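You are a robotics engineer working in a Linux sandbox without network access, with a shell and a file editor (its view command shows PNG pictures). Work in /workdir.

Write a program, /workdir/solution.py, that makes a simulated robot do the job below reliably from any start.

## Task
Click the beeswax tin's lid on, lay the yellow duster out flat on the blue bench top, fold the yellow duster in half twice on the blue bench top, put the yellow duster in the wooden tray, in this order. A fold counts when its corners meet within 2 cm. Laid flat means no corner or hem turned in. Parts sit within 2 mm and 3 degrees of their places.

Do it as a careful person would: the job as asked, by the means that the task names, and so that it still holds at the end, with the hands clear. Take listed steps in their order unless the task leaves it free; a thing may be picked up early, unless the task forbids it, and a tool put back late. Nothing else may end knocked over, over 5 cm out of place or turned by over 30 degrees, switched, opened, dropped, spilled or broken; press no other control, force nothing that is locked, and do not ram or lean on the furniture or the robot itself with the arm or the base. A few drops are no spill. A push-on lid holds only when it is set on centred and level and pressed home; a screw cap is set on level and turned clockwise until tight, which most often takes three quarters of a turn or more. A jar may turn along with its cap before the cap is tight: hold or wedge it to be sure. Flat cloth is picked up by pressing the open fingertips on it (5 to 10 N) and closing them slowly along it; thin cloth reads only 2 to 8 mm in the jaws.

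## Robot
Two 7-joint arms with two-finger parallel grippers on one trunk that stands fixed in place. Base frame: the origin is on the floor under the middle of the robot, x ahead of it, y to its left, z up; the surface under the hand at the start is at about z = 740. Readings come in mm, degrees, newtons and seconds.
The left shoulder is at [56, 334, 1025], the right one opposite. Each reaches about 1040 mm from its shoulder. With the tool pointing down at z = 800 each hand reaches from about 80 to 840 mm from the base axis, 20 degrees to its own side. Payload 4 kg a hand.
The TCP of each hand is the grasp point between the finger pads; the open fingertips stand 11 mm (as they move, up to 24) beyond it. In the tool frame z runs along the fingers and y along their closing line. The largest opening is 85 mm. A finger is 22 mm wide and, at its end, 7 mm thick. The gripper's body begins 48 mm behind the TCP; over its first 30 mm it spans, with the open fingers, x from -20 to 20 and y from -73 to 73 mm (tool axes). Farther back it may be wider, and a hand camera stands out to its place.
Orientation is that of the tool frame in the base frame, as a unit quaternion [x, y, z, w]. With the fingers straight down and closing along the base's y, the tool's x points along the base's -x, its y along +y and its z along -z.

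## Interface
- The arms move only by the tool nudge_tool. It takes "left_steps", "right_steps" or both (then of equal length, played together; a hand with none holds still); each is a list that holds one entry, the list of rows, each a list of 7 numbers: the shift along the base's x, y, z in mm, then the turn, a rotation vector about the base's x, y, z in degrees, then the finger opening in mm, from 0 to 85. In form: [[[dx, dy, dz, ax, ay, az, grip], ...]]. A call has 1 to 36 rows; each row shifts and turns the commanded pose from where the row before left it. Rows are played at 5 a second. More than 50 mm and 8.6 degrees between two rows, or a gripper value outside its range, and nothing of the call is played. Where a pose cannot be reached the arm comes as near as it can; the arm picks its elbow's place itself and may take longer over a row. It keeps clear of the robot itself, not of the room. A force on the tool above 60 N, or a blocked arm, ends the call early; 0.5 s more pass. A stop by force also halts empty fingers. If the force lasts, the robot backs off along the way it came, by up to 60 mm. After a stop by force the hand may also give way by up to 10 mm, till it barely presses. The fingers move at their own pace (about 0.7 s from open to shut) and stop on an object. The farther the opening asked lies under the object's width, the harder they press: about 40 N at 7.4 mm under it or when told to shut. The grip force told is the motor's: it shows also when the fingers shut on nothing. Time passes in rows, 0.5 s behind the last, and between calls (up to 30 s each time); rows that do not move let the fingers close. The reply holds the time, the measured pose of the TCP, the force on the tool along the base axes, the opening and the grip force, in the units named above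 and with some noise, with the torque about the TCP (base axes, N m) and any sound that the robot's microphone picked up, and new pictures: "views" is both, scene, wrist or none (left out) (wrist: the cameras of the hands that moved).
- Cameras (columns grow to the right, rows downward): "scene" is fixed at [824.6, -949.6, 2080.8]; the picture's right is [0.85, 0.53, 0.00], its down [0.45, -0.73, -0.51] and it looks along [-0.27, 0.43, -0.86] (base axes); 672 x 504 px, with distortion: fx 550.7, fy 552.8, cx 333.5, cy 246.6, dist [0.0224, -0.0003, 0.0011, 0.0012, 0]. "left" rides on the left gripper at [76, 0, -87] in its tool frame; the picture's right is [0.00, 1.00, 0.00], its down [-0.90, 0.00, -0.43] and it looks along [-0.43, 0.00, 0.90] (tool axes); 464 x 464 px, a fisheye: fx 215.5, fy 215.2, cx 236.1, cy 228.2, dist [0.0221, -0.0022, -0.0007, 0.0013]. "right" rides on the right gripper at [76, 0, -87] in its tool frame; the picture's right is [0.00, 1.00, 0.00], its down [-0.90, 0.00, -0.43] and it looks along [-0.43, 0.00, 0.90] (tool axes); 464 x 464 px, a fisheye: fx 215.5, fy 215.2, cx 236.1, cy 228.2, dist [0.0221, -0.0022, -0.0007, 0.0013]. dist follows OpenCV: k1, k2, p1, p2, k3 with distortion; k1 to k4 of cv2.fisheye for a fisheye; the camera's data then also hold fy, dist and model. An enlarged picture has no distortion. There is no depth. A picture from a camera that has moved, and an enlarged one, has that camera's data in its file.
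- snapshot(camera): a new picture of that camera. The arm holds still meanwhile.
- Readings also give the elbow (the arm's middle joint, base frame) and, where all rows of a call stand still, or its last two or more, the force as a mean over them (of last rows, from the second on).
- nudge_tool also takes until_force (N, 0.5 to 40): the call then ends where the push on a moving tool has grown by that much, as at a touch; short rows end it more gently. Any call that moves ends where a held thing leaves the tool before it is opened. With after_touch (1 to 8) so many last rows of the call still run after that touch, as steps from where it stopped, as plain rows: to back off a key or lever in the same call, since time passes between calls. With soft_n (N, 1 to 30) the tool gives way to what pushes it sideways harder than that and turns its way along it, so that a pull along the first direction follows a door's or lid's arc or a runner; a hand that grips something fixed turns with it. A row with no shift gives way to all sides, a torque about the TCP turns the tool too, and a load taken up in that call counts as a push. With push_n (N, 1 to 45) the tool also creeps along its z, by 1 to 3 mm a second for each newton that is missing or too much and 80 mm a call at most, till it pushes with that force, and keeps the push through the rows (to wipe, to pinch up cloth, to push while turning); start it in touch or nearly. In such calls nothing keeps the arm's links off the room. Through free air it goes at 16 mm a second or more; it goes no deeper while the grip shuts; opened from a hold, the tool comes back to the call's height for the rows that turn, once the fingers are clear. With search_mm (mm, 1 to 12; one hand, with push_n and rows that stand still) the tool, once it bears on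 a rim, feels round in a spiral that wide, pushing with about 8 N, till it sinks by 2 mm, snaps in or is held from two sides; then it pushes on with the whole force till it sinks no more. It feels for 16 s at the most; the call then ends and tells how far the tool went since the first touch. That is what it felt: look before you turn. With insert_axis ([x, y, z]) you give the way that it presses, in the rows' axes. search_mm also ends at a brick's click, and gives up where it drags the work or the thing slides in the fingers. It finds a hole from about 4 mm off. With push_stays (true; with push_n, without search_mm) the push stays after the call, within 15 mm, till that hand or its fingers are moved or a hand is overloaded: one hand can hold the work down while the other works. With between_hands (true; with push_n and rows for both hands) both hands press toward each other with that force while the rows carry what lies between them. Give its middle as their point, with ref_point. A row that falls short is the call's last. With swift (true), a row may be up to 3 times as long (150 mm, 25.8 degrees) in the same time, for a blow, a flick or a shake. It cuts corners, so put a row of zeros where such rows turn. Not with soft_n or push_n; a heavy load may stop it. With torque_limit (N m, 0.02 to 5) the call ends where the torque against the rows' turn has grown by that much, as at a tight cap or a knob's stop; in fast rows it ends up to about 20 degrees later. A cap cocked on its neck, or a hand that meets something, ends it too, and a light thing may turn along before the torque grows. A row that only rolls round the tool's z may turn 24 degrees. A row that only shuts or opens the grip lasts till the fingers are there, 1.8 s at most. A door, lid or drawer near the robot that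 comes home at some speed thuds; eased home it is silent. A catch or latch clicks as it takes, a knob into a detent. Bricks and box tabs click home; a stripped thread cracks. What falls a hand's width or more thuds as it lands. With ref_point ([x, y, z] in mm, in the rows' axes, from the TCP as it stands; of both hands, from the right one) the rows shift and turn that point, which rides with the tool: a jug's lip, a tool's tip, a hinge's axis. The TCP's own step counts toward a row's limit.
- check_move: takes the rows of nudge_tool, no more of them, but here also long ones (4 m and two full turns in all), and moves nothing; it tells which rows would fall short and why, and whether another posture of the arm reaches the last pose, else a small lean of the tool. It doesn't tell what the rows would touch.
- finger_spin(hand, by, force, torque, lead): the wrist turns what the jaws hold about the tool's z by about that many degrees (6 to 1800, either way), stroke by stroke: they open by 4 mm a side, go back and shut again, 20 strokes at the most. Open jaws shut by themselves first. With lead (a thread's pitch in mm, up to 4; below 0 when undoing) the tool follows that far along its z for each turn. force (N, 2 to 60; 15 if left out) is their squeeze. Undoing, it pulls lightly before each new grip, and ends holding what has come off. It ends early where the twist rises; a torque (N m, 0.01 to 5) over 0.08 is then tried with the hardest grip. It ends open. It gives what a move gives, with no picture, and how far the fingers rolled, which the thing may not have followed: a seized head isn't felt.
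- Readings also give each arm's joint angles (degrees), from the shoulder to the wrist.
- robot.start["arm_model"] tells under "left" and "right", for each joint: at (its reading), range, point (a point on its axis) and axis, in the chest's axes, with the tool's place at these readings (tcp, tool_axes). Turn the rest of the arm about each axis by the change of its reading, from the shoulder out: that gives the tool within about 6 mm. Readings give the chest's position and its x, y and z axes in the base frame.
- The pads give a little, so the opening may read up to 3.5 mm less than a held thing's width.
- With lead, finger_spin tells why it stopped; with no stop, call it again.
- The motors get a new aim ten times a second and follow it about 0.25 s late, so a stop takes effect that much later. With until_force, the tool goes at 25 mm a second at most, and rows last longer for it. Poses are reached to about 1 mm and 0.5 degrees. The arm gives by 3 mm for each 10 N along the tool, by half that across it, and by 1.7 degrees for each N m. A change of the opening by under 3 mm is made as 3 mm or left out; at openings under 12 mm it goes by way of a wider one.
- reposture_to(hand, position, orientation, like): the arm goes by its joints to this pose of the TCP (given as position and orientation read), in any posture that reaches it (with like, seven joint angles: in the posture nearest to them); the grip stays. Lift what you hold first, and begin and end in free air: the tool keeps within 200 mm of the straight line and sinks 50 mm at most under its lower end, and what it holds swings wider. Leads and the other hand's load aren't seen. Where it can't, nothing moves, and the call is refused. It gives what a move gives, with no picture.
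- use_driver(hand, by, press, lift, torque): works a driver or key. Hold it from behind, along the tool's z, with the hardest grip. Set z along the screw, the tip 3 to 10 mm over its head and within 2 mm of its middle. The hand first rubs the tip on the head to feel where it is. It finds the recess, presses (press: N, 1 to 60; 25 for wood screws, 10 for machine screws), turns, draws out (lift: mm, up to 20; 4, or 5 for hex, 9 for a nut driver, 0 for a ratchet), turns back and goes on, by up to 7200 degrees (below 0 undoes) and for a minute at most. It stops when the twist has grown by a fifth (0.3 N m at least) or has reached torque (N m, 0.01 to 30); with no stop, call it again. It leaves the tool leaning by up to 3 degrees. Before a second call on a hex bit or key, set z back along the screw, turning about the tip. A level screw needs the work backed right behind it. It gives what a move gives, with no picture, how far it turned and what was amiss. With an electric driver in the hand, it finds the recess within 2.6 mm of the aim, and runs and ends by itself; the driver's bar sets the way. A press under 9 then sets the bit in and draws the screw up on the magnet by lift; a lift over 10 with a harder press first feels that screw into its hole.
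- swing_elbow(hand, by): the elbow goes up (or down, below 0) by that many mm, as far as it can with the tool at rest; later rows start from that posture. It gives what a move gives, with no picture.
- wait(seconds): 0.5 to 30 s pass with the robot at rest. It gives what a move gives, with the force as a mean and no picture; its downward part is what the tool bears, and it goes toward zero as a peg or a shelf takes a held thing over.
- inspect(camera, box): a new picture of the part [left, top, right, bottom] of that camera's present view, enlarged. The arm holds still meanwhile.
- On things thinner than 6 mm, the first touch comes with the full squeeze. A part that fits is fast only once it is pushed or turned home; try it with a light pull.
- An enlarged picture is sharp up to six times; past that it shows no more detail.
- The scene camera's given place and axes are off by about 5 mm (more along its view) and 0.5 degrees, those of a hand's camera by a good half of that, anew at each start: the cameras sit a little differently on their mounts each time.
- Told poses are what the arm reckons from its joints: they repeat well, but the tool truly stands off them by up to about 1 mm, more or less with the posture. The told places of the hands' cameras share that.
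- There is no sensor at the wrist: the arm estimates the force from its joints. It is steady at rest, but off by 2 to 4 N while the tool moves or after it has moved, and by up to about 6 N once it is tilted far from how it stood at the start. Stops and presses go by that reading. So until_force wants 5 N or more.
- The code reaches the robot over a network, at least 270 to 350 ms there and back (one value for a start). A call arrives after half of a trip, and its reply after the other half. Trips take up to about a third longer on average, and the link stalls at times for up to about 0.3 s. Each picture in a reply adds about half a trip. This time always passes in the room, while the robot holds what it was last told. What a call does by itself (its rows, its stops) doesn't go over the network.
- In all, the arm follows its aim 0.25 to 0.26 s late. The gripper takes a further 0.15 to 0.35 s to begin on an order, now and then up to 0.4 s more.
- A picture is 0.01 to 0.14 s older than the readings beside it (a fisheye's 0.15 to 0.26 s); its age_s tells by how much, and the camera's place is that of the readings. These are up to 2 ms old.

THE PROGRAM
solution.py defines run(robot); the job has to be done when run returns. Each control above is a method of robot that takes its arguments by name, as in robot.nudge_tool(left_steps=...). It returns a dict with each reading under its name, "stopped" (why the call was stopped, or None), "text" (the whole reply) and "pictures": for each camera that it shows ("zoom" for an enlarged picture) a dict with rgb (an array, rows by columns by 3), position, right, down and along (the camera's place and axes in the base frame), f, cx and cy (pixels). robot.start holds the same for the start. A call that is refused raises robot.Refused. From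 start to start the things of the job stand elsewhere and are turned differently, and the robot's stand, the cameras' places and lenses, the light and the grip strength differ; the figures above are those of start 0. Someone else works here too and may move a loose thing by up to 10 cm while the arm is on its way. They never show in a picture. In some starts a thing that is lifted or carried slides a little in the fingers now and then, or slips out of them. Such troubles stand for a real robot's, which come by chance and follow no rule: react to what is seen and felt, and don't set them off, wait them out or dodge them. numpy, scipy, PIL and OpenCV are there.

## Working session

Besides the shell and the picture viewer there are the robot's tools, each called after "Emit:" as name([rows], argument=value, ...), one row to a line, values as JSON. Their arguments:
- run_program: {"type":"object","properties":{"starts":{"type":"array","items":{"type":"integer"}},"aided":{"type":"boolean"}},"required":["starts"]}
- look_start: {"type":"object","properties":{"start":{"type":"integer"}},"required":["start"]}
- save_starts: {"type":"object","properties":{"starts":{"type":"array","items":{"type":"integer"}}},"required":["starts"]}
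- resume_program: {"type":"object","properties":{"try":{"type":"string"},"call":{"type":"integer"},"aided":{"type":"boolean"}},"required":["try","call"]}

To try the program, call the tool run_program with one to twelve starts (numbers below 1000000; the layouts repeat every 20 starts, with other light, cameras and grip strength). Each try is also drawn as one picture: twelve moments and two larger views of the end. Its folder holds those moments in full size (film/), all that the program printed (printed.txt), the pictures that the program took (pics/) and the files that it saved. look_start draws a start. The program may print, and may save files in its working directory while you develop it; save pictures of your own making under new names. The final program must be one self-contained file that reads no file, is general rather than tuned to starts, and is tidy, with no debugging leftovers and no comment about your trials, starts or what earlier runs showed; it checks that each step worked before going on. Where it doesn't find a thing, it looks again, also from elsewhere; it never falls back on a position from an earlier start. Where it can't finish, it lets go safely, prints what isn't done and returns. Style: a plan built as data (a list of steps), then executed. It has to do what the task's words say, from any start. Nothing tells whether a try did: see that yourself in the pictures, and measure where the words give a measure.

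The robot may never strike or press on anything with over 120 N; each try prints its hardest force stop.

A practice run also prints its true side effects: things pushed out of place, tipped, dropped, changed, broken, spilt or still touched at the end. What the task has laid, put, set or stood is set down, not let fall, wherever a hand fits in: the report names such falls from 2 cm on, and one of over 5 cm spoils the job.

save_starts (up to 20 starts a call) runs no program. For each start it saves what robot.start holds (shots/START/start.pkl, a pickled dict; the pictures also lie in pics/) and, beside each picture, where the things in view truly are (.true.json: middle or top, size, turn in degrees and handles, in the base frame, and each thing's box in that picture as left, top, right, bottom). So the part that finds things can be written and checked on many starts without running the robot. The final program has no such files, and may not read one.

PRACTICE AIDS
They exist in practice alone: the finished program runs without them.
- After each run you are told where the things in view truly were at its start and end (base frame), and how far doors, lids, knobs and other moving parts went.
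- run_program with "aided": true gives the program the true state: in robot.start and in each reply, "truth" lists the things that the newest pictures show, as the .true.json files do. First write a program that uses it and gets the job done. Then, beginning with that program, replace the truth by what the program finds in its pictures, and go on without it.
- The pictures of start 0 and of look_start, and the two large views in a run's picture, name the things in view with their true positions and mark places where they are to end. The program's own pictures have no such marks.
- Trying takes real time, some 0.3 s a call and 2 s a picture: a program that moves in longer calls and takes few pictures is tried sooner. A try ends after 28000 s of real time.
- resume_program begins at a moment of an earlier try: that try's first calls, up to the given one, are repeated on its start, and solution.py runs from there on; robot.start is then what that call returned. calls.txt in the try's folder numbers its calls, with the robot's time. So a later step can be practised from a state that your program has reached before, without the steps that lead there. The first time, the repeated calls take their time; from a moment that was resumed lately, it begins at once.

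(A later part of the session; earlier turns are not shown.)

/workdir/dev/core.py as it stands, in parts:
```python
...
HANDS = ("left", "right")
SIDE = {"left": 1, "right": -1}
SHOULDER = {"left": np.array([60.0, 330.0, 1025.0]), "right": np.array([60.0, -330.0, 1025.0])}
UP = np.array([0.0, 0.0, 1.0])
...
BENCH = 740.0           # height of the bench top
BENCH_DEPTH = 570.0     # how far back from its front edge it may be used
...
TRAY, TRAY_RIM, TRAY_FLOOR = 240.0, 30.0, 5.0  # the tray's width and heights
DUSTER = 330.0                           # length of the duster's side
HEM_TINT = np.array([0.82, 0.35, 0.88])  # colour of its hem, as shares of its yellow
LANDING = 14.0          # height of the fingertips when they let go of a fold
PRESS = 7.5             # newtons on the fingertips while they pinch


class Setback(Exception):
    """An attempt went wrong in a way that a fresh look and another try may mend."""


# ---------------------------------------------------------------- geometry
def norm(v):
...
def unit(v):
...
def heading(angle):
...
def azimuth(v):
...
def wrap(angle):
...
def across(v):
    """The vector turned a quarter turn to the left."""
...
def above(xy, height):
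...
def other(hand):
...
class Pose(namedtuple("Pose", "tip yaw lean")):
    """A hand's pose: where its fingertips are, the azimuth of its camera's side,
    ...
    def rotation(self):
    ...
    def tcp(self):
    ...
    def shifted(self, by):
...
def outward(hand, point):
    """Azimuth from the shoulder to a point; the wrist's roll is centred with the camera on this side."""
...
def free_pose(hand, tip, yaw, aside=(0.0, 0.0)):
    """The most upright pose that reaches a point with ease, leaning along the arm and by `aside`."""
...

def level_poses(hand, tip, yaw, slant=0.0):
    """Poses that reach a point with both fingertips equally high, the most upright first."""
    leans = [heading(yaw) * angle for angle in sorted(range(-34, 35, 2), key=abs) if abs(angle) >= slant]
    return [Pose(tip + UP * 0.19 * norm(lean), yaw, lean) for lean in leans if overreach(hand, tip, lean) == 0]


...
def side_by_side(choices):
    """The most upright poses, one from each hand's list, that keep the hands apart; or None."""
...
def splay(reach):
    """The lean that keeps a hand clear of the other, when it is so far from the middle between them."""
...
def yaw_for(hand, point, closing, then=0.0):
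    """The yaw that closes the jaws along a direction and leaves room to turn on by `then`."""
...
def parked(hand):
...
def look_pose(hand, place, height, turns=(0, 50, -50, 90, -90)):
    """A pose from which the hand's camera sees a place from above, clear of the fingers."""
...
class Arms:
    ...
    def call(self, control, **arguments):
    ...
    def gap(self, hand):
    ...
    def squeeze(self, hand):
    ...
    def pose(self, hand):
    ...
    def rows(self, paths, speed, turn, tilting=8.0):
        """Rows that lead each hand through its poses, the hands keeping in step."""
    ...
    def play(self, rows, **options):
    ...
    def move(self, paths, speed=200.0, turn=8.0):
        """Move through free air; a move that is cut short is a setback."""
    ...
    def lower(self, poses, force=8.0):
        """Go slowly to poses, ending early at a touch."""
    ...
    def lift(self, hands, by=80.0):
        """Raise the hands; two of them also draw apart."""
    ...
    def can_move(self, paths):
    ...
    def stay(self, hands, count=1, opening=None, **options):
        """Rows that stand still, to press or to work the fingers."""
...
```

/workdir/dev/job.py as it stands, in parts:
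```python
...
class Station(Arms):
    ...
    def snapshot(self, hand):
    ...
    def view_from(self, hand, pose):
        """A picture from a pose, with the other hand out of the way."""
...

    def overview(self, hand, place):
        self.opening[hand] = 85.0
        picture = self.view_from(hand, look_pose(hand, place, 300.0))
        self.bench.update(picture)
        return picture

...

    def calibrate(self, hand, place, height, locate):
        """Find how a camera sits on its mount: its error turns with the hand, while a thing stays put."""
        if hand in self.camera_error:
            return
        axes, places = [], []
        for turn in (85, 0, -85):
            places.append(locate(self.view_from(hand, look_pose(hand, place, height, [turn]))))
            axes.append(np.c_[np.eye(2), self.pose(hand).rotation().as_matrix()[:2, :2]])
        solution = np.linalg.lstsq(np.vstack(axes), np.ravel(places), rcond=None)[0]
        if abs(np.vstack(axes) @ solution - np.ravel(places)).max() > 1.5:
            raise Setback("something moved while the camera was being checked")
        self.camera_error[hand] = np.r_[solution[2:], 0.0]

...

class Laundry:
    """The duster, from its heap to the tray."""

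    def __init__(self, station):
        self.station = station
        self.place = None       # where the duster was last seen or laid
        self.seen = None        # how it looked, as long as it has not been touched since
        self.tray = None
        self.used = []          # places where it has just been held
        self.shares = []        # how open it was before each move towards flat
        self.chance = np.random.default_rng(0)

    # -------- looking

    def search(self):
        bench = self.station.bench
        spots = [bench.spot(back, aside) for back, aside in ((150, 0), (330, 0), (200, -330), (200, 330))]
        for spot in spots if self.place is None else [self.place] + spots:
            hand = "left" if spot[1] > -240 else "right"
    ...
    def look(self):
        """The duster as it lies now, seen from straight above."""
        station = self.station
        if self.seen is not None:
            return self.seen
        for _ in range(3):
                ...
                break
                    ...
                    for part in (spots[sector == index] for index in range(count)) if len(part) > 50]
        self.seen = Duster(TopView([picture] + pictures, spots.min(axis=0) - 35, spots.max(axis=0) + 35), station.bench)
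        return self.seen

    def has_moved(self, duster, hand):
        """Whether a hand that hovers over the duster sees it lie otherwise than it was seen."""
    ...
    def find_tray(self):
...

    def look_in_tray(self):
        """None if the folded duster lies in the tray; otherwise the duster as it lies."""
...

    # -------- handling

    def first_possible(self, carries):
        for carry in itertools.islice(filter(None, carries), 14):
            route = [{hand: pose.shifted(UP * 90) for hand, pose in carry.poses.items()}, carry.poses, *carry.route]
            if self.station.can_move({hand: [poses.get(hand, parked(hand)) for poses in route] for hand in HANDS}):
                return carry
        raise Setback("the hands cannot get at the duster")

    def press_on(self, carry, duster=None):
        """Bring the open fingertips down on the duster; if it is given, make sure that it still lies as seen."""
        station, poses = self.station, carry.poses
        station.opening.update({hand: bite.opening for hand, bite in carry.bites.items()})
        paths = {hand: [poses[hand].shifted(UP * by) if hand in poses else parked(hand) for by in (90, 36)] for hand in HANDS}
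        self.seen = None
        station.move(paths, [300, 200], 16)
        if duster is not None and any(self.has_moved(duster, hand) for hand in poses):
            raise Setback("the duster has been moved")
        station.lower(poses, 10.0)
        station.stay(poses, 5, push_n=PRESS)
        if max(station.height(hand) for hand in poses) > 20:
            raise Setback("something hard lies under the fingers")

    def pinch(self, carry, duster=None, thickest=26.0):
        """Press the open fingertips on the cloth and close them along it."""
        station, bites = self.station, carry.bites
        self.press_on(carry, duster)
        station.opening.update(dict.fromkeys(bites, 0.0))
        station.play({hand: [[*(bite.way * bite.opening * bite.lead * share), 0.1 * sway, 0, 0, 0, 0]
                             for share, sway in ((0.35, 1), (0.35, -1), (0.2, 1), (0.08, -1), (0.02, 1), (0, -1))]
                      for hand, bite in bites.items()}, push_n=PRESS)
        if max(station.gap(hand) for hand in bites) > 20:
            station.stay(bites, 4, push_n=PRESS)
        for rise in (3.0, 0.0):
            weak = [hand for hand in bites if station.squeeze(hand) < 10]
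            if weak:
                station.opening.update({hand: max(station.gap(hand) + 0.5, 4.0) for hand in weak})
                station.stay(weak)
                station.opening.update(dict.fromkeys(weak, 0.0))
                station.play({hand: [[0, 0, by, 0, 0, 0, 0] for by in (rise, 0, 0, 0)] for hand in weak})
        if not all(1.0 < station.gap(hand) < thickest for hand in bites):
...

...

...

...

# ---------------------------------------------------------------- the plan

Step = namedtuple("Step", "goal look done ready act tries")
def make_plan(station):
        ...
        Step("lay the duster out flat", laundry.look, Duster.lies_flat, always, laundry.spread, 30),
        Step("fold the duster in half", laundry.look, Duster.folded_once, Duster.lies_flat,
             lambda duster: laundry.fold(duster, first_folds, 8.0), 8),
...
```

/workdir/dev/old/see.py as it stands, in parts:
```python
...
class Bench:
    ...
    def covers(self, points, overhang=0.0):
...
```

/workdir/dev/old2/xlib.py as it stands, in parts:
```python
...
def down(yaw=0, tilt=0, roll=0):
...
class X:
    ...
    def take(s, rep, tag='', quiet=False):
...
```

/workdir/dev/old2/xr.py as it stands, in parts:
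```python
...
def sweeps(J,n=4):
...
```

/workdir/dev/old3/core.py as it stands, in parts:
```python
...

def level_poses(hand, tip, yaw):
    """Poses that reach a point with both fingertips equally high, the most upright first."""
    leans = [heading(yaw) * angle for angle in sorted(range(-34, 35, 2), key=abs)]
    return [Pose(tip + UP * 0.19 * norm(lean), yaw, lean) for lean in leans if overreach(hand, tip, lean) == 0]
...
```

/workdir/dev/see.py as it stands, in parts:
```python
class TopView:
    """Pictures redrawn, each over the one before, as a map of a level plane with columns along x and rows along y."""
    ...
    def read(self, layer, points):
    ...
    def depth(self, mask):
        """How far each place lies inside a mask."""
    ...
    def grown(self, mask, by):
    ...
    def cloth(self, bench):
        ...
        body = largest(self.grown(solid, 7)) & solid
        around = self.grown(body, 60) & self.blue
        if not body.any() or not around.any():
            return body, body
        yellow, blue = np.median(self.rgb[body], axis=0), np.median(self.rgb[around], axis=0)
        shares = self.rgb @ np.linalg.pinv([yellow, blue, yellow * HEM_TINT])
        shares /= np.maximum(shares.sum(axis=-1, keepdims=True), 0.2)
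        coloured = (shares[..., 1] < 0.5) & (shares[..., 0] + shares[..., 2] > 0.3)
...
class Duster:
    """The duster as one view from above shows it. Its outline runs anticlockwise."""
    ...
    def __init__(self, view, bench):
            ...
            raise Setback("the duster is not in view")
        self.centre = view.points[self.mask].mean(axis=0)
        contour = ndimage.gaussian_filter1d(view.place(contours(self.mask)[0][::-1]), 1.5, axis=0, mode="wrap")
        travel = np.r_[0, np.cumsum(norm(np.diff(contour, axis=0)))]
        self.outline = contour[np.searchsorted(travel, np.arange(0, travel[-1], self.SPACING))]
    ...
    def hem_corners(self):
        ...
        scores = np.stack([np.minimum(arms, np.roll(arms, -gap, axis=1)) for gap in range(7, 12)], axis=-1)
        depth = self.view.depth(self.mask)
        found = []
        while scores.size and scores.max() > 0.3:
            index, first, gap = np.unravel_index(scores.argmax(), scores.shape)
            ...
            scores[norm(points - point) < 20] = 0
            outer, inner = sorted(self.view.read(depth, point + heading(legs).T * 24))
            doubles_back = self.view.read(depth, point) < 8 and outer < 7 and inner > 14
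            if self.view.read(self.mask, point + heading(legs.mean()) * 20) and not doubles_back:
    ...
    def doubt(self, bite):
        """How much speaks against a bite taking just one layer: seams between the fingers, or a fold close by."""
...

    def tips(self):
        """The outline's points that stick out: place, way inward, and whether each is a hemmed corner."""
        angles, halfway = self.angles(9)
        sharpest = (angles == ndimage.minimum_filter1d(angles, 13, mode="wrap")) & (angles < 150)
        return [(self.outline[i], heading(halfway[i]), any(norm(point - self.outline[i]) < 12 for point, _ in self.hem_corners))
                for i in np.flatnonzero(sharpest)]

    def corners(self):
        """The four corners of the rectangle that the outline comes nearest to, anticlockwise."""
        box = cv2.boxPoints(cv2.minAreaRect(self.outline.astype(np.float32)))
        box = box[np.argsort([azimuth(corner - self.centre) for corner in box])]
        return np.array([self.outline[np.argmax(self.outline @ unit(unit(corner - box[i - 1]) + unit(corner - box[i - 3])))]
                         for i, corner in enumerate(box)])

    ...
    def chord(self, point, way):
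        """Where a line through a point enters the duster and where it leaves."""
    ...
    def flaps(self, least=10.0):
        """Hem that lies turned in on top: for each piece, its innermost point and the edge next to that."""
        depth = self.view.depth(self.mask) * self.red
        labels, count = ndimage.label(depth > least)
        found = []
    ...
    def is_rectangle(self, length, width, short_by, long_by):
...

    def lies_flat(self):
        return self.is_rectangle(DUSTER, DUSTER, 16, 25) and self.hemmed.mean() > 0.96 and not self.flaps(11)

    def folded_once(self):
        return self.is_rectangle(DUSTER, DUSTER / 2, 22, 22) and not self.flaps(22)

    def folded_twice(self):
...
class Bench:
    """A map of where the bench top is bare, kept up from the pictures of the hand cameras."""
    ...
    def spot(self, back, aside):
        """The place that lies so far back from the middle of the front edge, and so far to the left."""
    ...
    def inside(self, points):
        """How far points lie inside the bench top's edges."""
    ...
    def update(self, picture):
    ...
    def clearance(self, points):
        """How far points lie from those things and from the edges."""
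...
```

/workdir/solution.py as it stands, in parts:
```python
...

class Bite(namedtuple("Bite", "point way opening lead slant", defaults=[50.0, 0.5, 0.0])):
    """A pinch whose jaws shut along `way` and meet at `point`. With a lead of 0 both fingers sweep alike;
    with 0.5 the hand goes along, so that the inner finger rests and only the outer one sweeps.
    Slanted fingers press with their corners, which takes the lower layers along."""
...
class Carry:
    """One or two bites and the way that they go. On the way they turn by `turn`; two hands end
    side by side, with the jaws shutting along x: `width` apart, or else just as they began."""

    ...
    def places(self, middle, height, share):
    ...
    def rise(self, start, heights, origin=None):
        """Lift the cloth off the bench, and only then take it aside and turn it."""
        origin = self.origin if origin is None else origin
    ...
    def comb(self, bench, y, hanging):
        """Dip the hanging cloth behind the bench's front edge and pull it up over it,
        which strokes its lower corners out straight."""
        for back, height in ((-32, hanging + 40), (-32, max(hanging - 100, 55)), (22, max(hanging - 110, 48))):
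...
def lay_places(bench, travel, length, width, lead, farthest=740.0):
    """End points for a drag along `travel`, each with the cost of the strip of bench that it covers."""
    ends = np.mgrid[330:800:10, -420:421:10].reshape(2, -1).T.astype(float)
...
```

View /workdir/dev/s.png

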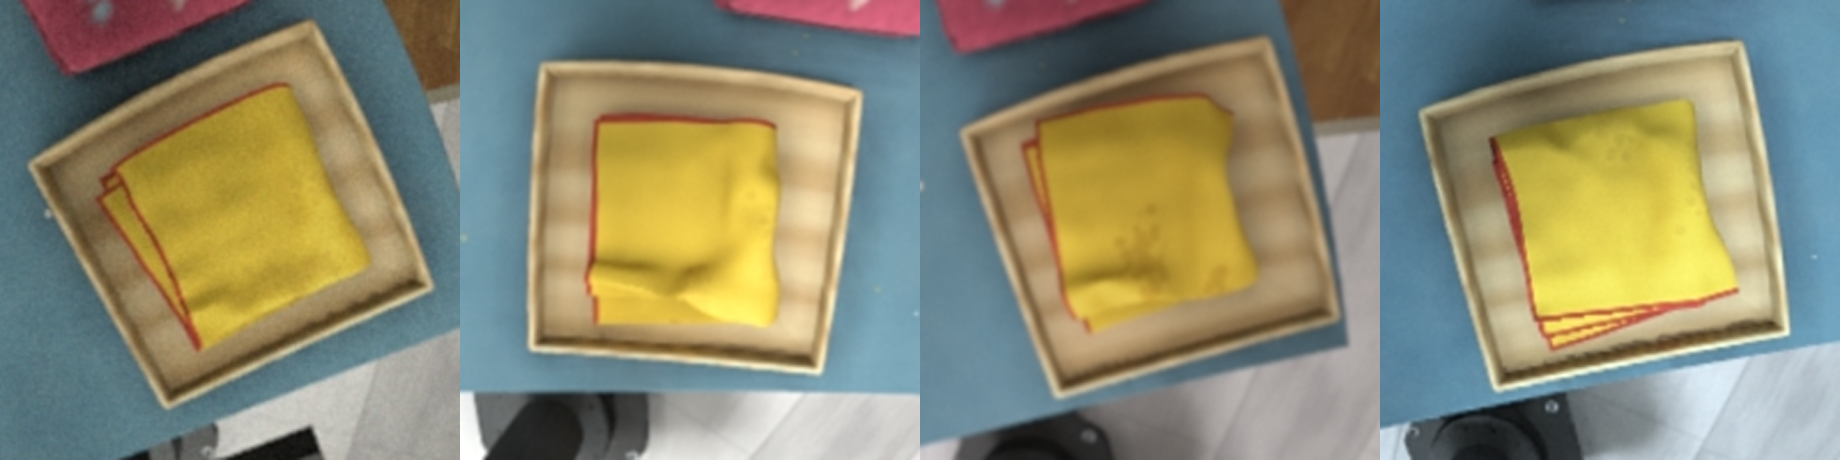

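```bash
cd /workdir/dev; cat > plan.py <<'E'
# ---------------------------------------------------------------- planning the duster's moves

class Bite(namedtuple("Bite", "point way opening lead", defaults=[50.0, 0.5])):
    """A pinch whose jaws shut along `way` and meet at `point`. With a lead of 0 both fingers sweep alike;
    with 0.5 the hand goes along, so that the inner finger rests and only the outer one sweeps."""

    def middle(self):
        return self.point - self.way * self.opening * self.lead

    def span(self, beyond=0.0, count=6):
        return self.middle() + np.outer(np.linspace(-1, 1, count), self.way * (self.opening / 2 + beyond))


class Carry:
    """One or two bites and the way that they go. On the way they turn by `turn`;
    two hands end side by side, `width` apart, with the jaws shutting along x."""

    def __init__(self, bites, turn, width=None):
        self.bites, self.turn = bites, turn
        self.origin = np.mean([bite.point for bite in bites.values()], axis=0)
        self.offsets = {hand: bite.point - self.origin for hand, bite in bites.items()}
        self.width = width or sum(map(norm, self.offsets.values()))
        self.turns = {hand: turn + ((90 - azimuth(bite.way) - turn) % 180 - 90) * (len(bites) > 1)
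                      for hand, bite in bites.items()}
        self.poses = side_by_side({hand: level_poses(hand, above(bite.middle(), 4 - 0.0014 * bite.opening ** 2),
                                                     yaw_for(hand, bite.middle(), bite.way, self.turns[hand]))
                                   for hand, bite in bites.items()})
        self.route = []     # the hands' poses, one dict after the other
        self.goal = None    # where the duster's middle will be
        self.ahead = None   # the direction of the last drag

    def poses_at(self, middle, height, share=1.0, lean=(0.0, 0.0)):
        """The hands' poses round a point, with a share of the turn made."""
        poses = {}
        for hand, offset in self.offsets.items():
            reach, way = norm(offset) + (self.width / 2 - norm(offset)) * share, heading(azimuth(offset) + self.turn * share)
            aside = -splay(reach) * way * (len(self.bites) > 1)
            tip = above(middle + way * reach, height + 0.19 * norm(aside))
            yaw = self.poses[hand].yaw + self.turns[hand] * share
            poses[hand] = free_pose(hand, tip, np.clip(yaw, outward(hand, tip) - 140, outward(hand, tip) + 140), aside + lean)
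        return poses

    def go(self, *point, **options):
        self.route.append(self.poses_at(*point, **options))

    def rise(self, start, heights):
        """Lift the cloth off the bench, and only then take it aside and turn it."""
        for height, share in zip(heights, (0.0, 0.1, 0.55, 1.0)):
            self.go(self.origin + (start - self.origin) * share, height, share)

    def comb(self, bench, y, hanging):
        """Dip the hanging cloth behind the bench's front edge and pull it up over it,
        which strokes its lower corners out straight."""
        for back, height in ((-32, hanging + 40), (-32, max(hanging - 100, 55)), (22, max(hanging - 110, 48))):
            self.go(np.array([bench.front + back, y]), height, lean=(-18.0, 0.0))

    def land(self, end, ahead, trailing, floor=0.0):
        """End the drag with the wrists ahead of the fingertips, so that the pinched ridge will tip over forward."""
        self.ahead, self.goal = ahead, end - ahead * trailing
        self.go(end - ahead * 20, 32 + floor, lean=ahead * -18.0)
        self.go(end, LANDING + floor, lean=ahead * -22.0)
        return self


def lay_places(bench, travel, length, width, lead, farthest=740.0):
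    """End points for a drag along `travel`, each with the cost of the strip of bench that it covers."""
    ends = np.mgrid[270:800:10, -420:421:10].reshape(2, -1).T.astype(float)
    back, side = (a.ravel() for a in np.meshgrid(np.linspace(-lead, length - lead, 13), np.linspace(-0.5, 0.5, 9)))
    way = heading(travel)
    spots = ends[:, None] - np.outer(back, way) + np.outer(side * width, across(way))
    x, y = spots[..., 0], abs(spots[..., 1] + 20)
    room = bench.room(spots)
    cramped = np.maximum(45 - room, 0) ** 2 + 4000 * (room < 6) + 2 * np.maximum(28 - bench.inside(spots), 0) ** 2
    remote = 0.01 * np.maximum(y - 170, 0) ** 2 + 0.1 * np.maximum(np.maximum(x - farthest, 350 - x), 0) ** 2
    return ends, (cramped + remote).mean(axis=1) + 0.25 * cramped.max(axis=1)


def lane(bench):
    """The y of the clearest strip for the open duster, from the bench's front edge back."""
    ys = np.arange(-260.0, 161.0, 5.0)
    strip = np.mgrid[10:431:20, -DUSTER / 2:DUSTER / 2 + 1:15].reshape(2, -1).T + [bench.front, 0]
    cramped = np.maximum(60 - bench.room(strip + np.outer(ys, [0, 1])[:, None]), 0) ** 2
    return ys[np.argmin(cramped.mean(axis=1) + cramped.max(axis=1) + 0.01 * (ys + 40) ** 2)]


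# -------- spreading

def hem_pairs(duster, bench):
    """Pairs of bites on one hem, each with how promising it is and the length of hem between them."""
    for hem in duster.hems():
        along = np.r_[0, np.cumsum(norm(np.diff(hem.points, axis=0)))]
        choices = []
        for index in range(4, len(along) - 4):
            way = across(unit(hem.points[index + 4] - hem.points[index - 4]))
            bite = Bite(hem.points[index] + way * 57, way)
            if min(along[index], along[-1] - along[index]) > 19 and bench.clearance(bite.span(4)).min() > 15:
                at_corner = np.dot(hem.cornered, [along[index] < 40, along[-1] - along[index] < 40])
                choices.append((along[index], 70 * at_corner - duster.doubt(bite), bite))
        pairs = [(b[0] - a[0] + a[1] + b[1], a, b) for a, b in itertools.combinations(choices, 2)
                 if min(b[0] - a[0], norm(a[2].point - b[2].point)) > NARROWEST and a[2].way @ b[2].way > 0.4]
        if pairs:
            promise, first, second = max(pairs, key=lambda pair: pair[0])
            hidden = max(DUSTER - 6 - along[-1], 0) if all(hem.cornered) and along[-1] > 285 else 0
            yield promise, (first[2], second[2]), second[0] - first[0] + hidden - 3


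def tip_bites(duster, bench, used, opening):
    """For each place that may be a corner, the bites that would take it, each with its worth and the best first."""
    for point, inward, chance in duster.tips():
        size = opening if duster.view.read(duster.depth, point) < 12 else SHALLOW
        worth = 100 * chance - 70 * sum(norm(point - place) < 70 for place in used)
        bites = []
        for swing in (0, 40, -40, 80, -80):
            way = heading(azimuth(inward) + swing)
            bite = Bite(point + inward * (27 + abs(swing) / 8) + way * size / 2, way, size)
            if bench.clearance(bite.span(4)).min() > 15:
                bites.append((worth - 0.3 * duster.doubt(bite) - 0.4 * abs(swing), bite))
        if bites:
            yield sorted(bites, key=lambda entry: -entry[0])


def tip_pairs(duster, tips):
    """Pairs of bites at two such places. Those with the duster's middle between them tend to be opposite corners."""
    for (first, a), (second, b) in itertools.combinations([bites[0] for bites in tips], 2):
        width = norm(a.point - b.point)
        if NARROWEST < width < WIDEST + 40:
            opposite = max(60 - norm((a.point + b.point) / 2 - duster.centre), 0)
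            yield 40 + first + second + 0.25 * width - opposite, (a, b), width


def hang_carries(bench, y, bites, width):
    """Ways for both hands to hang the duster up between them."""
    start = np.array([bench.front + 100 if width < WHOLE_HEM else min(bench.front + 465, 880), y])
    height = 350 + max(WIDEST - width, 0) * 0.35
    for left, right in sorted((bites, bites[::-1]), key=lambda pair: pair[1].point[1] - pair[0].point[1]):
        carry = Carry({"left": left, "right": right}, wrap(90 - azimuth(left.point - right.point)), width)
        if abs(carry.turn) < 110 and carry.poses:
            carry.rise(start, (60, 230, height, height))
            yield carry


def lay_back(carry, bench, y):
    """Draw the hanging duster in over the front edge, which leaves its lower hem in full view."""
    end = np.array([min(bench.front + 420, 760), y])
    carry.comb(bench, y, 290)
    carry.go(end - [60, 0], 65)
    carry.land(end, heading(0), 110)


def lay_forward(carry, bench, y):
    """Draw the hanging duster down towards the robot until the held hem is past the front edge,
    where it can hang out its creases."""
    end = np.array([bench.front - 15, y])
    for back, height, lean in ((min(480, 880 - end[0]), 335, 0), (285, 260, 0), (60, 60, -18), (0, LANDING, -18)):
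        carry.go(end + [back, 0], height, lean=(lean, 0.0))
    carry.ahead, carry.goal = heading(180), end + [130, 0]


def draw_in(duster, bench):
    """Both hands press on the far corners and slide the overhanging duster back onto the bench."""
    inner = duster.view.points[duster.depth > 30]
    shift = np.array([bench.front + DUSTER + 30 - np.percentile(duster.outline[:, 0], 90), 0.0])
    carry = Carry({hand: Bite(inner[np.argmax(inner @ [1, side])] + shift + [0, 2 * side], heading(90), 30.0, 0.0)
                   for hand, side in SIDE.items()}, 0.0)
    if carry.poses:
        carry.route, carry.goal = [carry.poses], np.array([bench.front + 30 + DUSTER / 2, duster.centre[1]])
        carry.poses = {hand: pose.shifted(-np.r_[shift + [0, 2 * SIDE[hand]], 0]) for hand, pose in carry.poses.items()}
        yield carry


def single_carries(bench, bite, flip):
    """Ways for one hand to hang the duster up by one point and draw it out long on the bench."""
    for hand in sorted(HANDS, key=lambda hand: -SIDE[hand] * bite.point[1]):
        options = []
        for travel in range(0, 360, 15):
            ends, costs = lay_places(bench, travel, 470, 220, 75)
            starts = ends - heading(travel) * 480
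            far = norm(starts - SHOULDER[hand][:2])
            fits = ((far > 340) & (far < 850) & (norm(ends - SHOULDER[hand][:2]) < 740)
                    & (starts[:, 0] > max(bench.front, 300)) & (starts[:, 0] < bench.front + BENCH_DEPTH - 20))
            turn = wrap(travel + 180 * (not flip) - azimuth(bite.way))
            costs = costs + 120 * heading(travel)[0] ** 2 + 2 * max(abs(turn) - 110, 0) + 1e4 * ~fits
            options.append((costs.min(), heading(travel), turn, ends[np.argmin(costs)]))
        _, way, turn, end = min(options, key=lambda option: option[0])
        carry = Carry({hand: bite}, turn)
        if carry.poses:
            carry.rise(end - way * 480, (80, 300, 450, 480))
            carry.go(end - way * 50, 60)
            yield carry.land(end, way, 170)


# -------- folding

def fold_line(duster, ends):
    """The direction from one of two opposite edges to the other, and the ends of the line midway between them."""
    way = unit(ends[0].inward - ends[1].inward)
    return way, duster.chord((ends[0].middle + ends[1].middle) / 2, across(way))


def first_folds(duster, bench):
    """Both hands pinch the middle line near its ends, hang both halves from it and draw them down one on the other."""
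    edges, y = duster.edges(), lane(bench)
    for ends in sorted((edges[0::2], edges[1::2]), key=lambda ends: -abs(ends[0].inward[0])):
        way, (first, last) = fold_line(duster, ends)
        bites = [Bite(point, way, FOLD_OPENING[0], 0.0) for point in (first + across(way) * 24, last - across(way) * 24)]
        for left, right in sorted((bites, bites[::-1]), key=lambda pair: pair[1].point[1] - pair[0].point[1]):
            carry = Carry({"left": left, "right": right}, wrap(90 - azimuth(left.point - right.point)))
            if abs(carry.turn) < 125 and carry.poses:
                hanging = DUSTER / 2 + 9 - left.opening / 2
                carry.rise(np.array([bench.front + 80, y]), (100, hanging + 40, hanging + 45, hanging + 45))
                carry.comb(bench, y, hanging)
                yield carry.land(np.array([bench.front + 230 - left.opening / 2, y]), heading(0), 50)


def second_folds(duster, tray):
    """The right hand pinches the very middle and draws both halves down with the new fold facing the tray."""
    edges, ahead = duster.edges(), heading(np.clip(tray.yaw, -8, 8) - 90)
    way, line = fold_line(duster, min(edges[0::2], edges[1::2], key=lambda ends: ends[0].length + ends[1].length))
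    end = tray.centre - ahead * (TRAY / 2 + 110)
    for turn in sorted((wrap(azimuth(ahead * sign) - azimuth(way)) for sign in (1, -1)), key=abs):
        carry = Carry({"right": Bite(line.mean(axis=0), way, 78.0, 0.0)}, turn)
        if carry.poses:
            carry.rise(end - ahead * 235, (60, 110, 150, 155))
            for back, height in ((160, 112), (70, 60)):
                carry.go(end - ahead * back, height)
            yield carry.land(end, ahead, 45)


def tray_carries(duster, tray):
    """The right hand ploughs up the last fold and slides the duster in low over the tray's rim."""
    way = heading(tray.yaw - 90)
    fold = min(duster.edges(), key=lambda edge: edge.inward @ way)
    first, last = duster.chord(fold.middle, fold.inward)
    bite = Bite(first + fold.inward * 74, fold.inward, 80.0)
    carry = Carry({"right": bite}, wrap(azimuth(way) - azimuth(-fold.inward)))
    if carry.poses:
        carry.go(bite.point + way * 20, 36, 0.0)
        for along in (-45, 35):
            carry.go(tray.centre + way * (along - TRAY / 2), TRAY_RIM + 15)
        beyond = norm(last - first) / 2 - 66
        yield carry.land(tray.centre + way * beyond, way, beyond, TRAY_FLOOR)


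E
python3 - <<'E'
import re
p='/workdir/dev/core.py'; s=open(p).read()
s=s.replace('''def level_poses(hand, tip, yaw, slant=0.0):''','''def level_poses(hand, tip, yaw):''')
s=s.replace('''sorted(range(-34, 35, 2), key=abs) if abs(angle) >= slant]''','''sorted(range(-34, 35, 2), key=abs)]''')
s=s.replace('''PRESS = 7.5             # newtons on the fingertips while they pinch
''','''PRESS = 7.5             # newtons on the fingertips while they pinch
SHALLOW = 34.0          # a pinch this narrow takes only the top layer
NARROWEST, WIDEST = 112.0, 290.0  # how far apart two hands may hold the duster
WHOLE_HEM = 235.0       # held this far apart, it hangs by a whole hem
POSTURE = [0, 10, 0, 100, 0, 70, 0]  # joint angles that leave every joint room
FOLD_OPENING = [78.0]
''')
open(p,'w').write(s)

p='/workdir/dev/see.py'; s=open(p).read()
s=s.replace('''        around = self.grown(body, 60) & self.blue
        if not body.any() or not around.any():
            return body, body
        yellow, blue = np.median(self.rgb[body], axis=0), np.median(self.rgb[around], axis=0)
        shares = self.rgb @ np.linalg.pinv([yellow, blue, yellow * HEM_TINT])
''','''        around = self.grown(body, 22) & ~self.grown(body, 9) & self.seen
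        if not body.any() or not around.any():
            return body, body
        if self.blue[around].mean() > 0.25:
            around &= self.blue
        yellow, ground = np.median(self.rgb[body], axis=0), np.median(self.rgb[around], axis=0)
        shares = self.rgb @ np.linalg.pinv([yellow, ground, yellow * HEM_TINT])
''')
s=s.replace('''        self.centre = view.points[self.mask].mean(axis=0)
''','''        self.centre = view.points[self.mask].mean(axis=0)
        self.depth = view.depth(self.mask)
''')
s=s.replace('''        depth = self.view.depth(self.mask)
        found = []
        while''','''        found = []
        while''')
s=s.replace('''sorted(self.view.read(depth, point + heading(legs).T * 24))
            doubles_back = self.view.read(depth, point)''','''sorted(self.view.read(self.depth, point + heading(legs).T * 24))
            doubles_back = self.view.read(self.depth, point)''')
s=s.replace('''        depth = self.view.depth(self.mask) * self.red
''','''        depth = self.depth * self.red
''')
a=s.index('    def tips(self):'); b=s.index('    def corners(self):')
s=s[:a]+'''    def tips(self):
        """Places that may be corners: each with its way inward and the chance that it is one."""
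        angles, halfway = self.angles(9)
        tips = [(point, heading(legs.mean()), 1.0 if self.view.read(self.depth, point) < 12 else 0.55)
                for point, legs in self.hem_corners]
        for index in np.flatnonzero((angles == ndimage.minimum_filter1d(angles, 13, mode="wrap")) & (angles < 150)):
            hems = sum(self.hemmed.take(index + side * np.arange(2, 11), mode="wrap").mean() > 0.7 for side in (1, -1))
            chance = np.interp(angles[index], *[([0, 150], [0, 0]), ([65, 85], [0.6, 0.2]), ([110, 150], [0.85, 0.2])][hems])
            if all(norm(point - self.outline[index]) > 16 for point, _ in self.hem_corners):
                tips.append((self.outline[index], heading(halfway[index]), chance))
        return tips

'''+s[b:]
s=s.replace('''    def lies_flat(self):
        return self.is_rectangle(DUSTER, DUSTER, 16, 25)''','''    def overhangs(self, bench):
        """Whether it lies open with one hem hanging over the bench's front edge."""
        ys = self.outline[self.outline[:, 0] < bench.front + 10, 1]
        return self.area > 0.55 * DUSTER ** 2 and len(ys) > 0 and np.ptp(ys) > 220

    def is_packet(self):
        return 0.85 * np.prod(cv2.minAreaRect(self.outline.astype(np.float32))[1]) < self.area < 0.6 * DUSTER ** 2

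    def lies_in(self, tray):
        return max(abs((self.outline - tray.centre) @ heading(tray.yaw + turn)).max() for turn in (0, 90)) < TRAY / 2 - 3

    def lies_flat(self):
        return self.is_rectangle(DUSTER, DUSTER, 10, 25)''')
s=s.replace('''self.is_rectangle(DUSTER, DUSTER / 2, 22, 22) and not self.flaps(22)''','''self.is_rectangle(DUSTER, DUSTER / 2, 25, 22) and not self.flaps(16)''')
open(p,'w').write(s)

p='/workdir/dev/job.py'; s=open(p).read()
a=s.index('    def overview(self'); b=s.index('    def calibrate(')
s=s[:a]+'''    def reposture(self, hand, pose):
        self.call("reposture_to", hand=hand, position=pose.tcp().tolist(), orientation=pose.rotation().as_quat().tolist(), like=POSTURE)

    def unwind(self):
        """Bring back an arm whose joints have crept towards their ends."""
        for hand in HANDS:
            first, _, third = self.state[hand + "_joint angles"][:3]
            if abs(first) > 100 or abs(third) > 65:
                self.move({hand: [parked(hand)] for hand in HANDS}, 300, 16)
                self.reposture(hand, parked(hand))

    def overview(self, hand, place):
        self.opening[hand] = 85.0
        self.unwind()
        picture = self.view_from(hand, look_pose(hand, place, 300.0))
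        self.bench.update(picture)
        return picture

    def survey(self, _):
        """Bring both arms to a posture with room for the wrists, and map the bench."""
        for hand, y in (("left", 380.0), ("right", -300.0)):
            self.reposture(hand, Pose(np.array([350.0, y, 1010.0]), 0.0, np.zeros(2)))
        self.bench = Bench([self.snapshot(hand) for hand in HANDS])
        self.overview("right", self.bench.spot(280, 0))

'''+s[b:]
a=s.index('class Laundry:'); b=s.index('    # -------- looking')
s=s[:a]+'''class Laundry:
    """The duster, from its heap to the tray."""

    def __init__(self, station):
        self.station = station
        self.place = None       # where the duster was last seen or laid
        self.seen = None        # how it looked, as long as it has not been touched since
        self.picture = None     # the whole picture that showed it
        self.tray = None
        self.used = []          # places where it has just been held
        self.shares = []        # how open it was before each move towards flat
        self.laid_forward = False
        self.chance = np.random.default_rng(0)

'''+s[b:]
s=s.replace('''        self.seen = Duster(TopView([picture] + pictures, spots.min(axis=0) - 35, spots.max(axis=0) + 35), station.bench)
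''','''        self.picture = picture
        self.seen = Duster(TopView([picture] + pictures, spots.min(axis=0) - 35, spots.max(axis=0) + 35), station.bench)
''')
s=s.replace('''        station = self.station
        self.seen = None
        spots = [station''','''        station = self.station
        spots = [station''')
a=s.index('    def look_in_tray'); b=s.index('    # -------- handling')
s=s[:a]+'''    def is_put_away(self, duster):
        tray = find_tray(self.picture, duster.centre)
        return tray.match > 0.45 and duster.lies_in(tray) and duster.folded_twice()

'''+s[b:]
a=s.index('    # -------- handling'); b=s.index('# ---------------------------------------------------------------- the plan')
s=s[:a]+'''    # -------- handling

    def first_possible(self, carries):
        for carry in itertools.islice(carries, 14):
            route = [{hand: pose.shifted(UP * 90) for hand, pose in carry.poses.items()}, carry.poses, *carry.route]
            if self.station.can_move({hand: [poses.get(hand, parked(hand)) for poses in route] for hand in HANDS}):
                return carry
        raise Setback("the hands cannot get at the duster")

    def press_on(self, carry, duster):
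        """Bring the open fingertips down on the duster, making sure that it still lies as it was seen."""
        station, poses = self.station, carry.poses
        station.opening.update({hand: bite.opening for hand, bite in carry.bites.items()})
        paths = {hand: [poses[hand].shifted(UP * by) if hand in poses else parked(hand) for by in (90, 36)] for hand in HANDS}
        self.seen = None
        station.move(paths, [300, 200], 16)
        if duster.area > 0.6 * DUSTER ** 2 or duster.is_packet():
            if any(self.has_moved(duster, hand) for hand in poses):
                raise Setback("the duster has been moved")
        station.lower(poses, 10.0)
        station.stay(poses, 5, push_n=PRESS)
        if max(station.height(hand) for hand in poses) > 22:
            raise Setback("something hard lies under the fingers")

    def pinch(self, carry, duster, thickest=26.0):
        """Press the open fingertips on the cloth and close them along it."""
        station, bites = self.station, carry.bites
        self.press_on(carry, duster)
        station.opening.update(dict.fromkeys(bites, 0.0))
        station.play({hand: [[*(bite.way * bite.opening * bite.lead * share), 0.1 * sway, 0, 0, 0, 0]
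                             for share, sway in ((0.35, 1), (0.35, -1), (0.2, 1), (0.08, -1), (0.02, 1), (0, -1))]
                      for hand, bite in bites.items()}, push_n=PRESS)
        if max(station.gap(hand) for hand in bites) > 20:
            station.stay(bites, 4, push_n=PRESS)
        for rise in (3.0, 0.0):
            weak = [hand for hand in bites if station.squeeze(hand) < 10]
            if weak:
                station.opening.update({hand: max(station.gap(hand) + 0.5, 4.0) for hand in weak})
                station.stay(weak)
                station.opening.update(dict.fromkeys(weak, 0.0))
                station.play({hand: [[0, 0, by, 0, 0, 0, 0] for by in (rise, 0, 0, 0)] for hand in weak})
        if not all(1.0 < station.gap(hand) < thickest for hand in bites):
            station.opening.update({hand: station.gap(hand) + 25 for hand in bites})
            station.stay(bites)
            raise Setback("the pinch did not take the cloth well")

    def follow(self, route):
        """Carry cloth along a route. If a hand loses its hold, the rest is set down without leaving the bench."""
        station, lead = self.station, next(iter(route[0]))
        for _ in range(5):
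            if min(station.gap(hand) for hand in route[0]) < 1.0:
                route = [poses for poses in route[:-1] if poses[lead].tip[0] > station.bench.front + 40] + route[-1:]
            corners = [station.pose(lead).tip] + [poses[lead].tip for poses in route]
            reply = station.play(station.rows({hand: [poses[hand] for poses in route] for hand in route[0]}, 180.0, 12.0))
            if "left the tool" not in (reply["stopped"] or ""):
                break
            here = station.pose(lead).tip
            route = route[np.argmin([norm(here - a) + norm(here - b) - norm(a - b) for a, b in zip(corners, corners[1:])]):]
        if reply["stopped"]:
            raise Setback(reply["stopped"])

    def stretch(self, carry):
        """Draw the hands apart until the cloth between them is taut; returns whether it became so."""
        station = self.station
        middle = np.mean([pose.tip for pose in carry.route[-1].values()], axis=0)
        carry.width = WIDEST
        poses = carry.poses_at(middle[:2], middle[2] - BENCH)
        station.play(station.rows({hand: [pose] for hand, pose in poses.items()}, 12.0, 8.0), until_force=6.0)
        width = norm(station.pose("left").tip - station.pose("right").tip)
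        carry.width = max(width - 10, NARROWEST)
        return width < WIDEST - 4

    def set_down(self, carry, reach=34.0):
        """Follow the route, then open the fingers and draw them off forward, so that the ridge between them lies down."""
        station = self.station
        self.place, self.used = carry.goal, [pose.tip[:2] for pose in carry.route[-1].values()]
        self.follow(carry.route)
        station.opening.update({hand: station.gap(hand) + 20 for hand in carry.bites})
        station.stay(carry.bites)
        station.move({hand: [station.pose(hand).shifted(np.r_[carry.ahead * reach, 10])] for hand in carry.bites}, 80)
        station.lift(carry.bites)

    # -------- the steps

    def spreading_carries(self, duster, y):
        """Carries that open the duster further, the most promising first. The longer it has not opened, the more they vary."""
        bench, share = self.station.bench, duster.area / DUSTER ** 2
        self.shares.append(share)
        gains = np.diff(np.maximum.accumulate(self.shares), prepend=0) > 0.03
        stale = len(gains) - 1 - np.flatnonzero(gains)[-1]
        tips = list(tip_bites(duster, bench, self.used, SHALLOW if duster.is_packet() != stale % 2 else 44.0))
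        pairs = [*hem_pairs(duster, bench), *tip_pairs(duster, tips if share > 0.33 else [])]
        pairs = [(promise + 12 * min(stale, 4) * self.chance.normal(), *pair) for promise, *pair in pairs]
        for promise, bites, width in sorted(pairs, key=lambda pair: -pair[0])[:7]:
            if promise > 110 + 15 * (stale % 4) * (share < 0.75):
                yield from hang_carries(bench, y, bites, width)
        flip = share > 0.4 and duster.inner_hem.sum() < 250
        singles = sorted(itertools.chain(*tips), key=lambda entry: -entry[0] - 0.4 * norm(entry[1].point - duster.centre))
        middle = duster.view.points[ndimage.maximum_position(duster.depth)]
        for bite in [bite for _, bite in singles[:4]] + [Bite(middle, heading(90), 44.0, 0.0)]:
            yield from single_carries(bench, bite, flip)

    def slide_in(self, duster):
        station = self.station
        carry = self.first_possible(draw_in(duster, station.bench))
        self.press_on(carry, duster)
        self.place = carry.goal
        paths = {hand: [station.pose(hand).shifted(pose.tip - carry.poses[hand].tip)] for hand, pose in carry.route[0].items()}
        station.play(station.rows(paths, 60.0, 8.0), push_n=5)
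        station.lift(carry.bites)

    def spread(self, duster):
        """One move towards a flat duster."""
        bench, y = self.station.bench, lane(self.station.bench)
        laid_forward, self.laid_forward = self.laid_forward, False
        if laid_forward and duster.overhangs(bench):
            return self.slide_in(duster)
        carry = self.first_possible(self.spreading_carries(duster, y))
        self.used += [bite.point for bite in carry.bites.values()]
        self.pinch(carry, duster)
        if len(carry.bites) == 2:
            self.follow(carry.route)
            self.laid_forward = carry.width > WIDEST - 25 or self.stretch(carry) and carry.width > WHOLE_HEM
            carry.route = [] if carry.width > WIDEST - 25 else [carry.poses_at(*middle_of(carry.route[-1]))]
            (lay_forward if self.laid_forward else lay_back)(carry, bench, y)
        self.set_down(carry)

    def fold_once(self, duster):
        self.shares.clear()
        carry = self.first_possible(first_folds(duster, self.station.bench))
        self.pinch(carry, duster, 8.0)
        self.set_down(carry)

    def fold_again(self, duster):
        self.shares.clear()
        carry = self.first_possible(second_folds(duster, self.tray or self.find_tray()))
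        self.pinch(carry, duster, 18.0)
        self.set_down(carry)

    def put_away(self, duster):
        carry = self.first_possible(tray_carries(duster, self.find_tray()))
        self.pinch(carry, duster)
        self.set_down(carry, 50.0)


'''+s[b:]
a=s.index('        Step("fold the duster in half",'); b=s.index('    ]\n\n\ndef run')
s=s[:a]+'''        Step("fold the duster in half", laundry.look, Duster.folded_once, Duster.lies_flat, laundry.fold_once, 8),
        Step("fold the duster in half again", laundry.look, Duster.folded_twice, Duster.folded_once, laundry.fold_again, 8),
        Step("put the duster in the tray", laundry.look, laundry.is_put_away, Duster.folded_twice, laundry.put_away, 6),
'''+s[b:]
open(p,'w').write(s)
E
```

```text
(no output)
```

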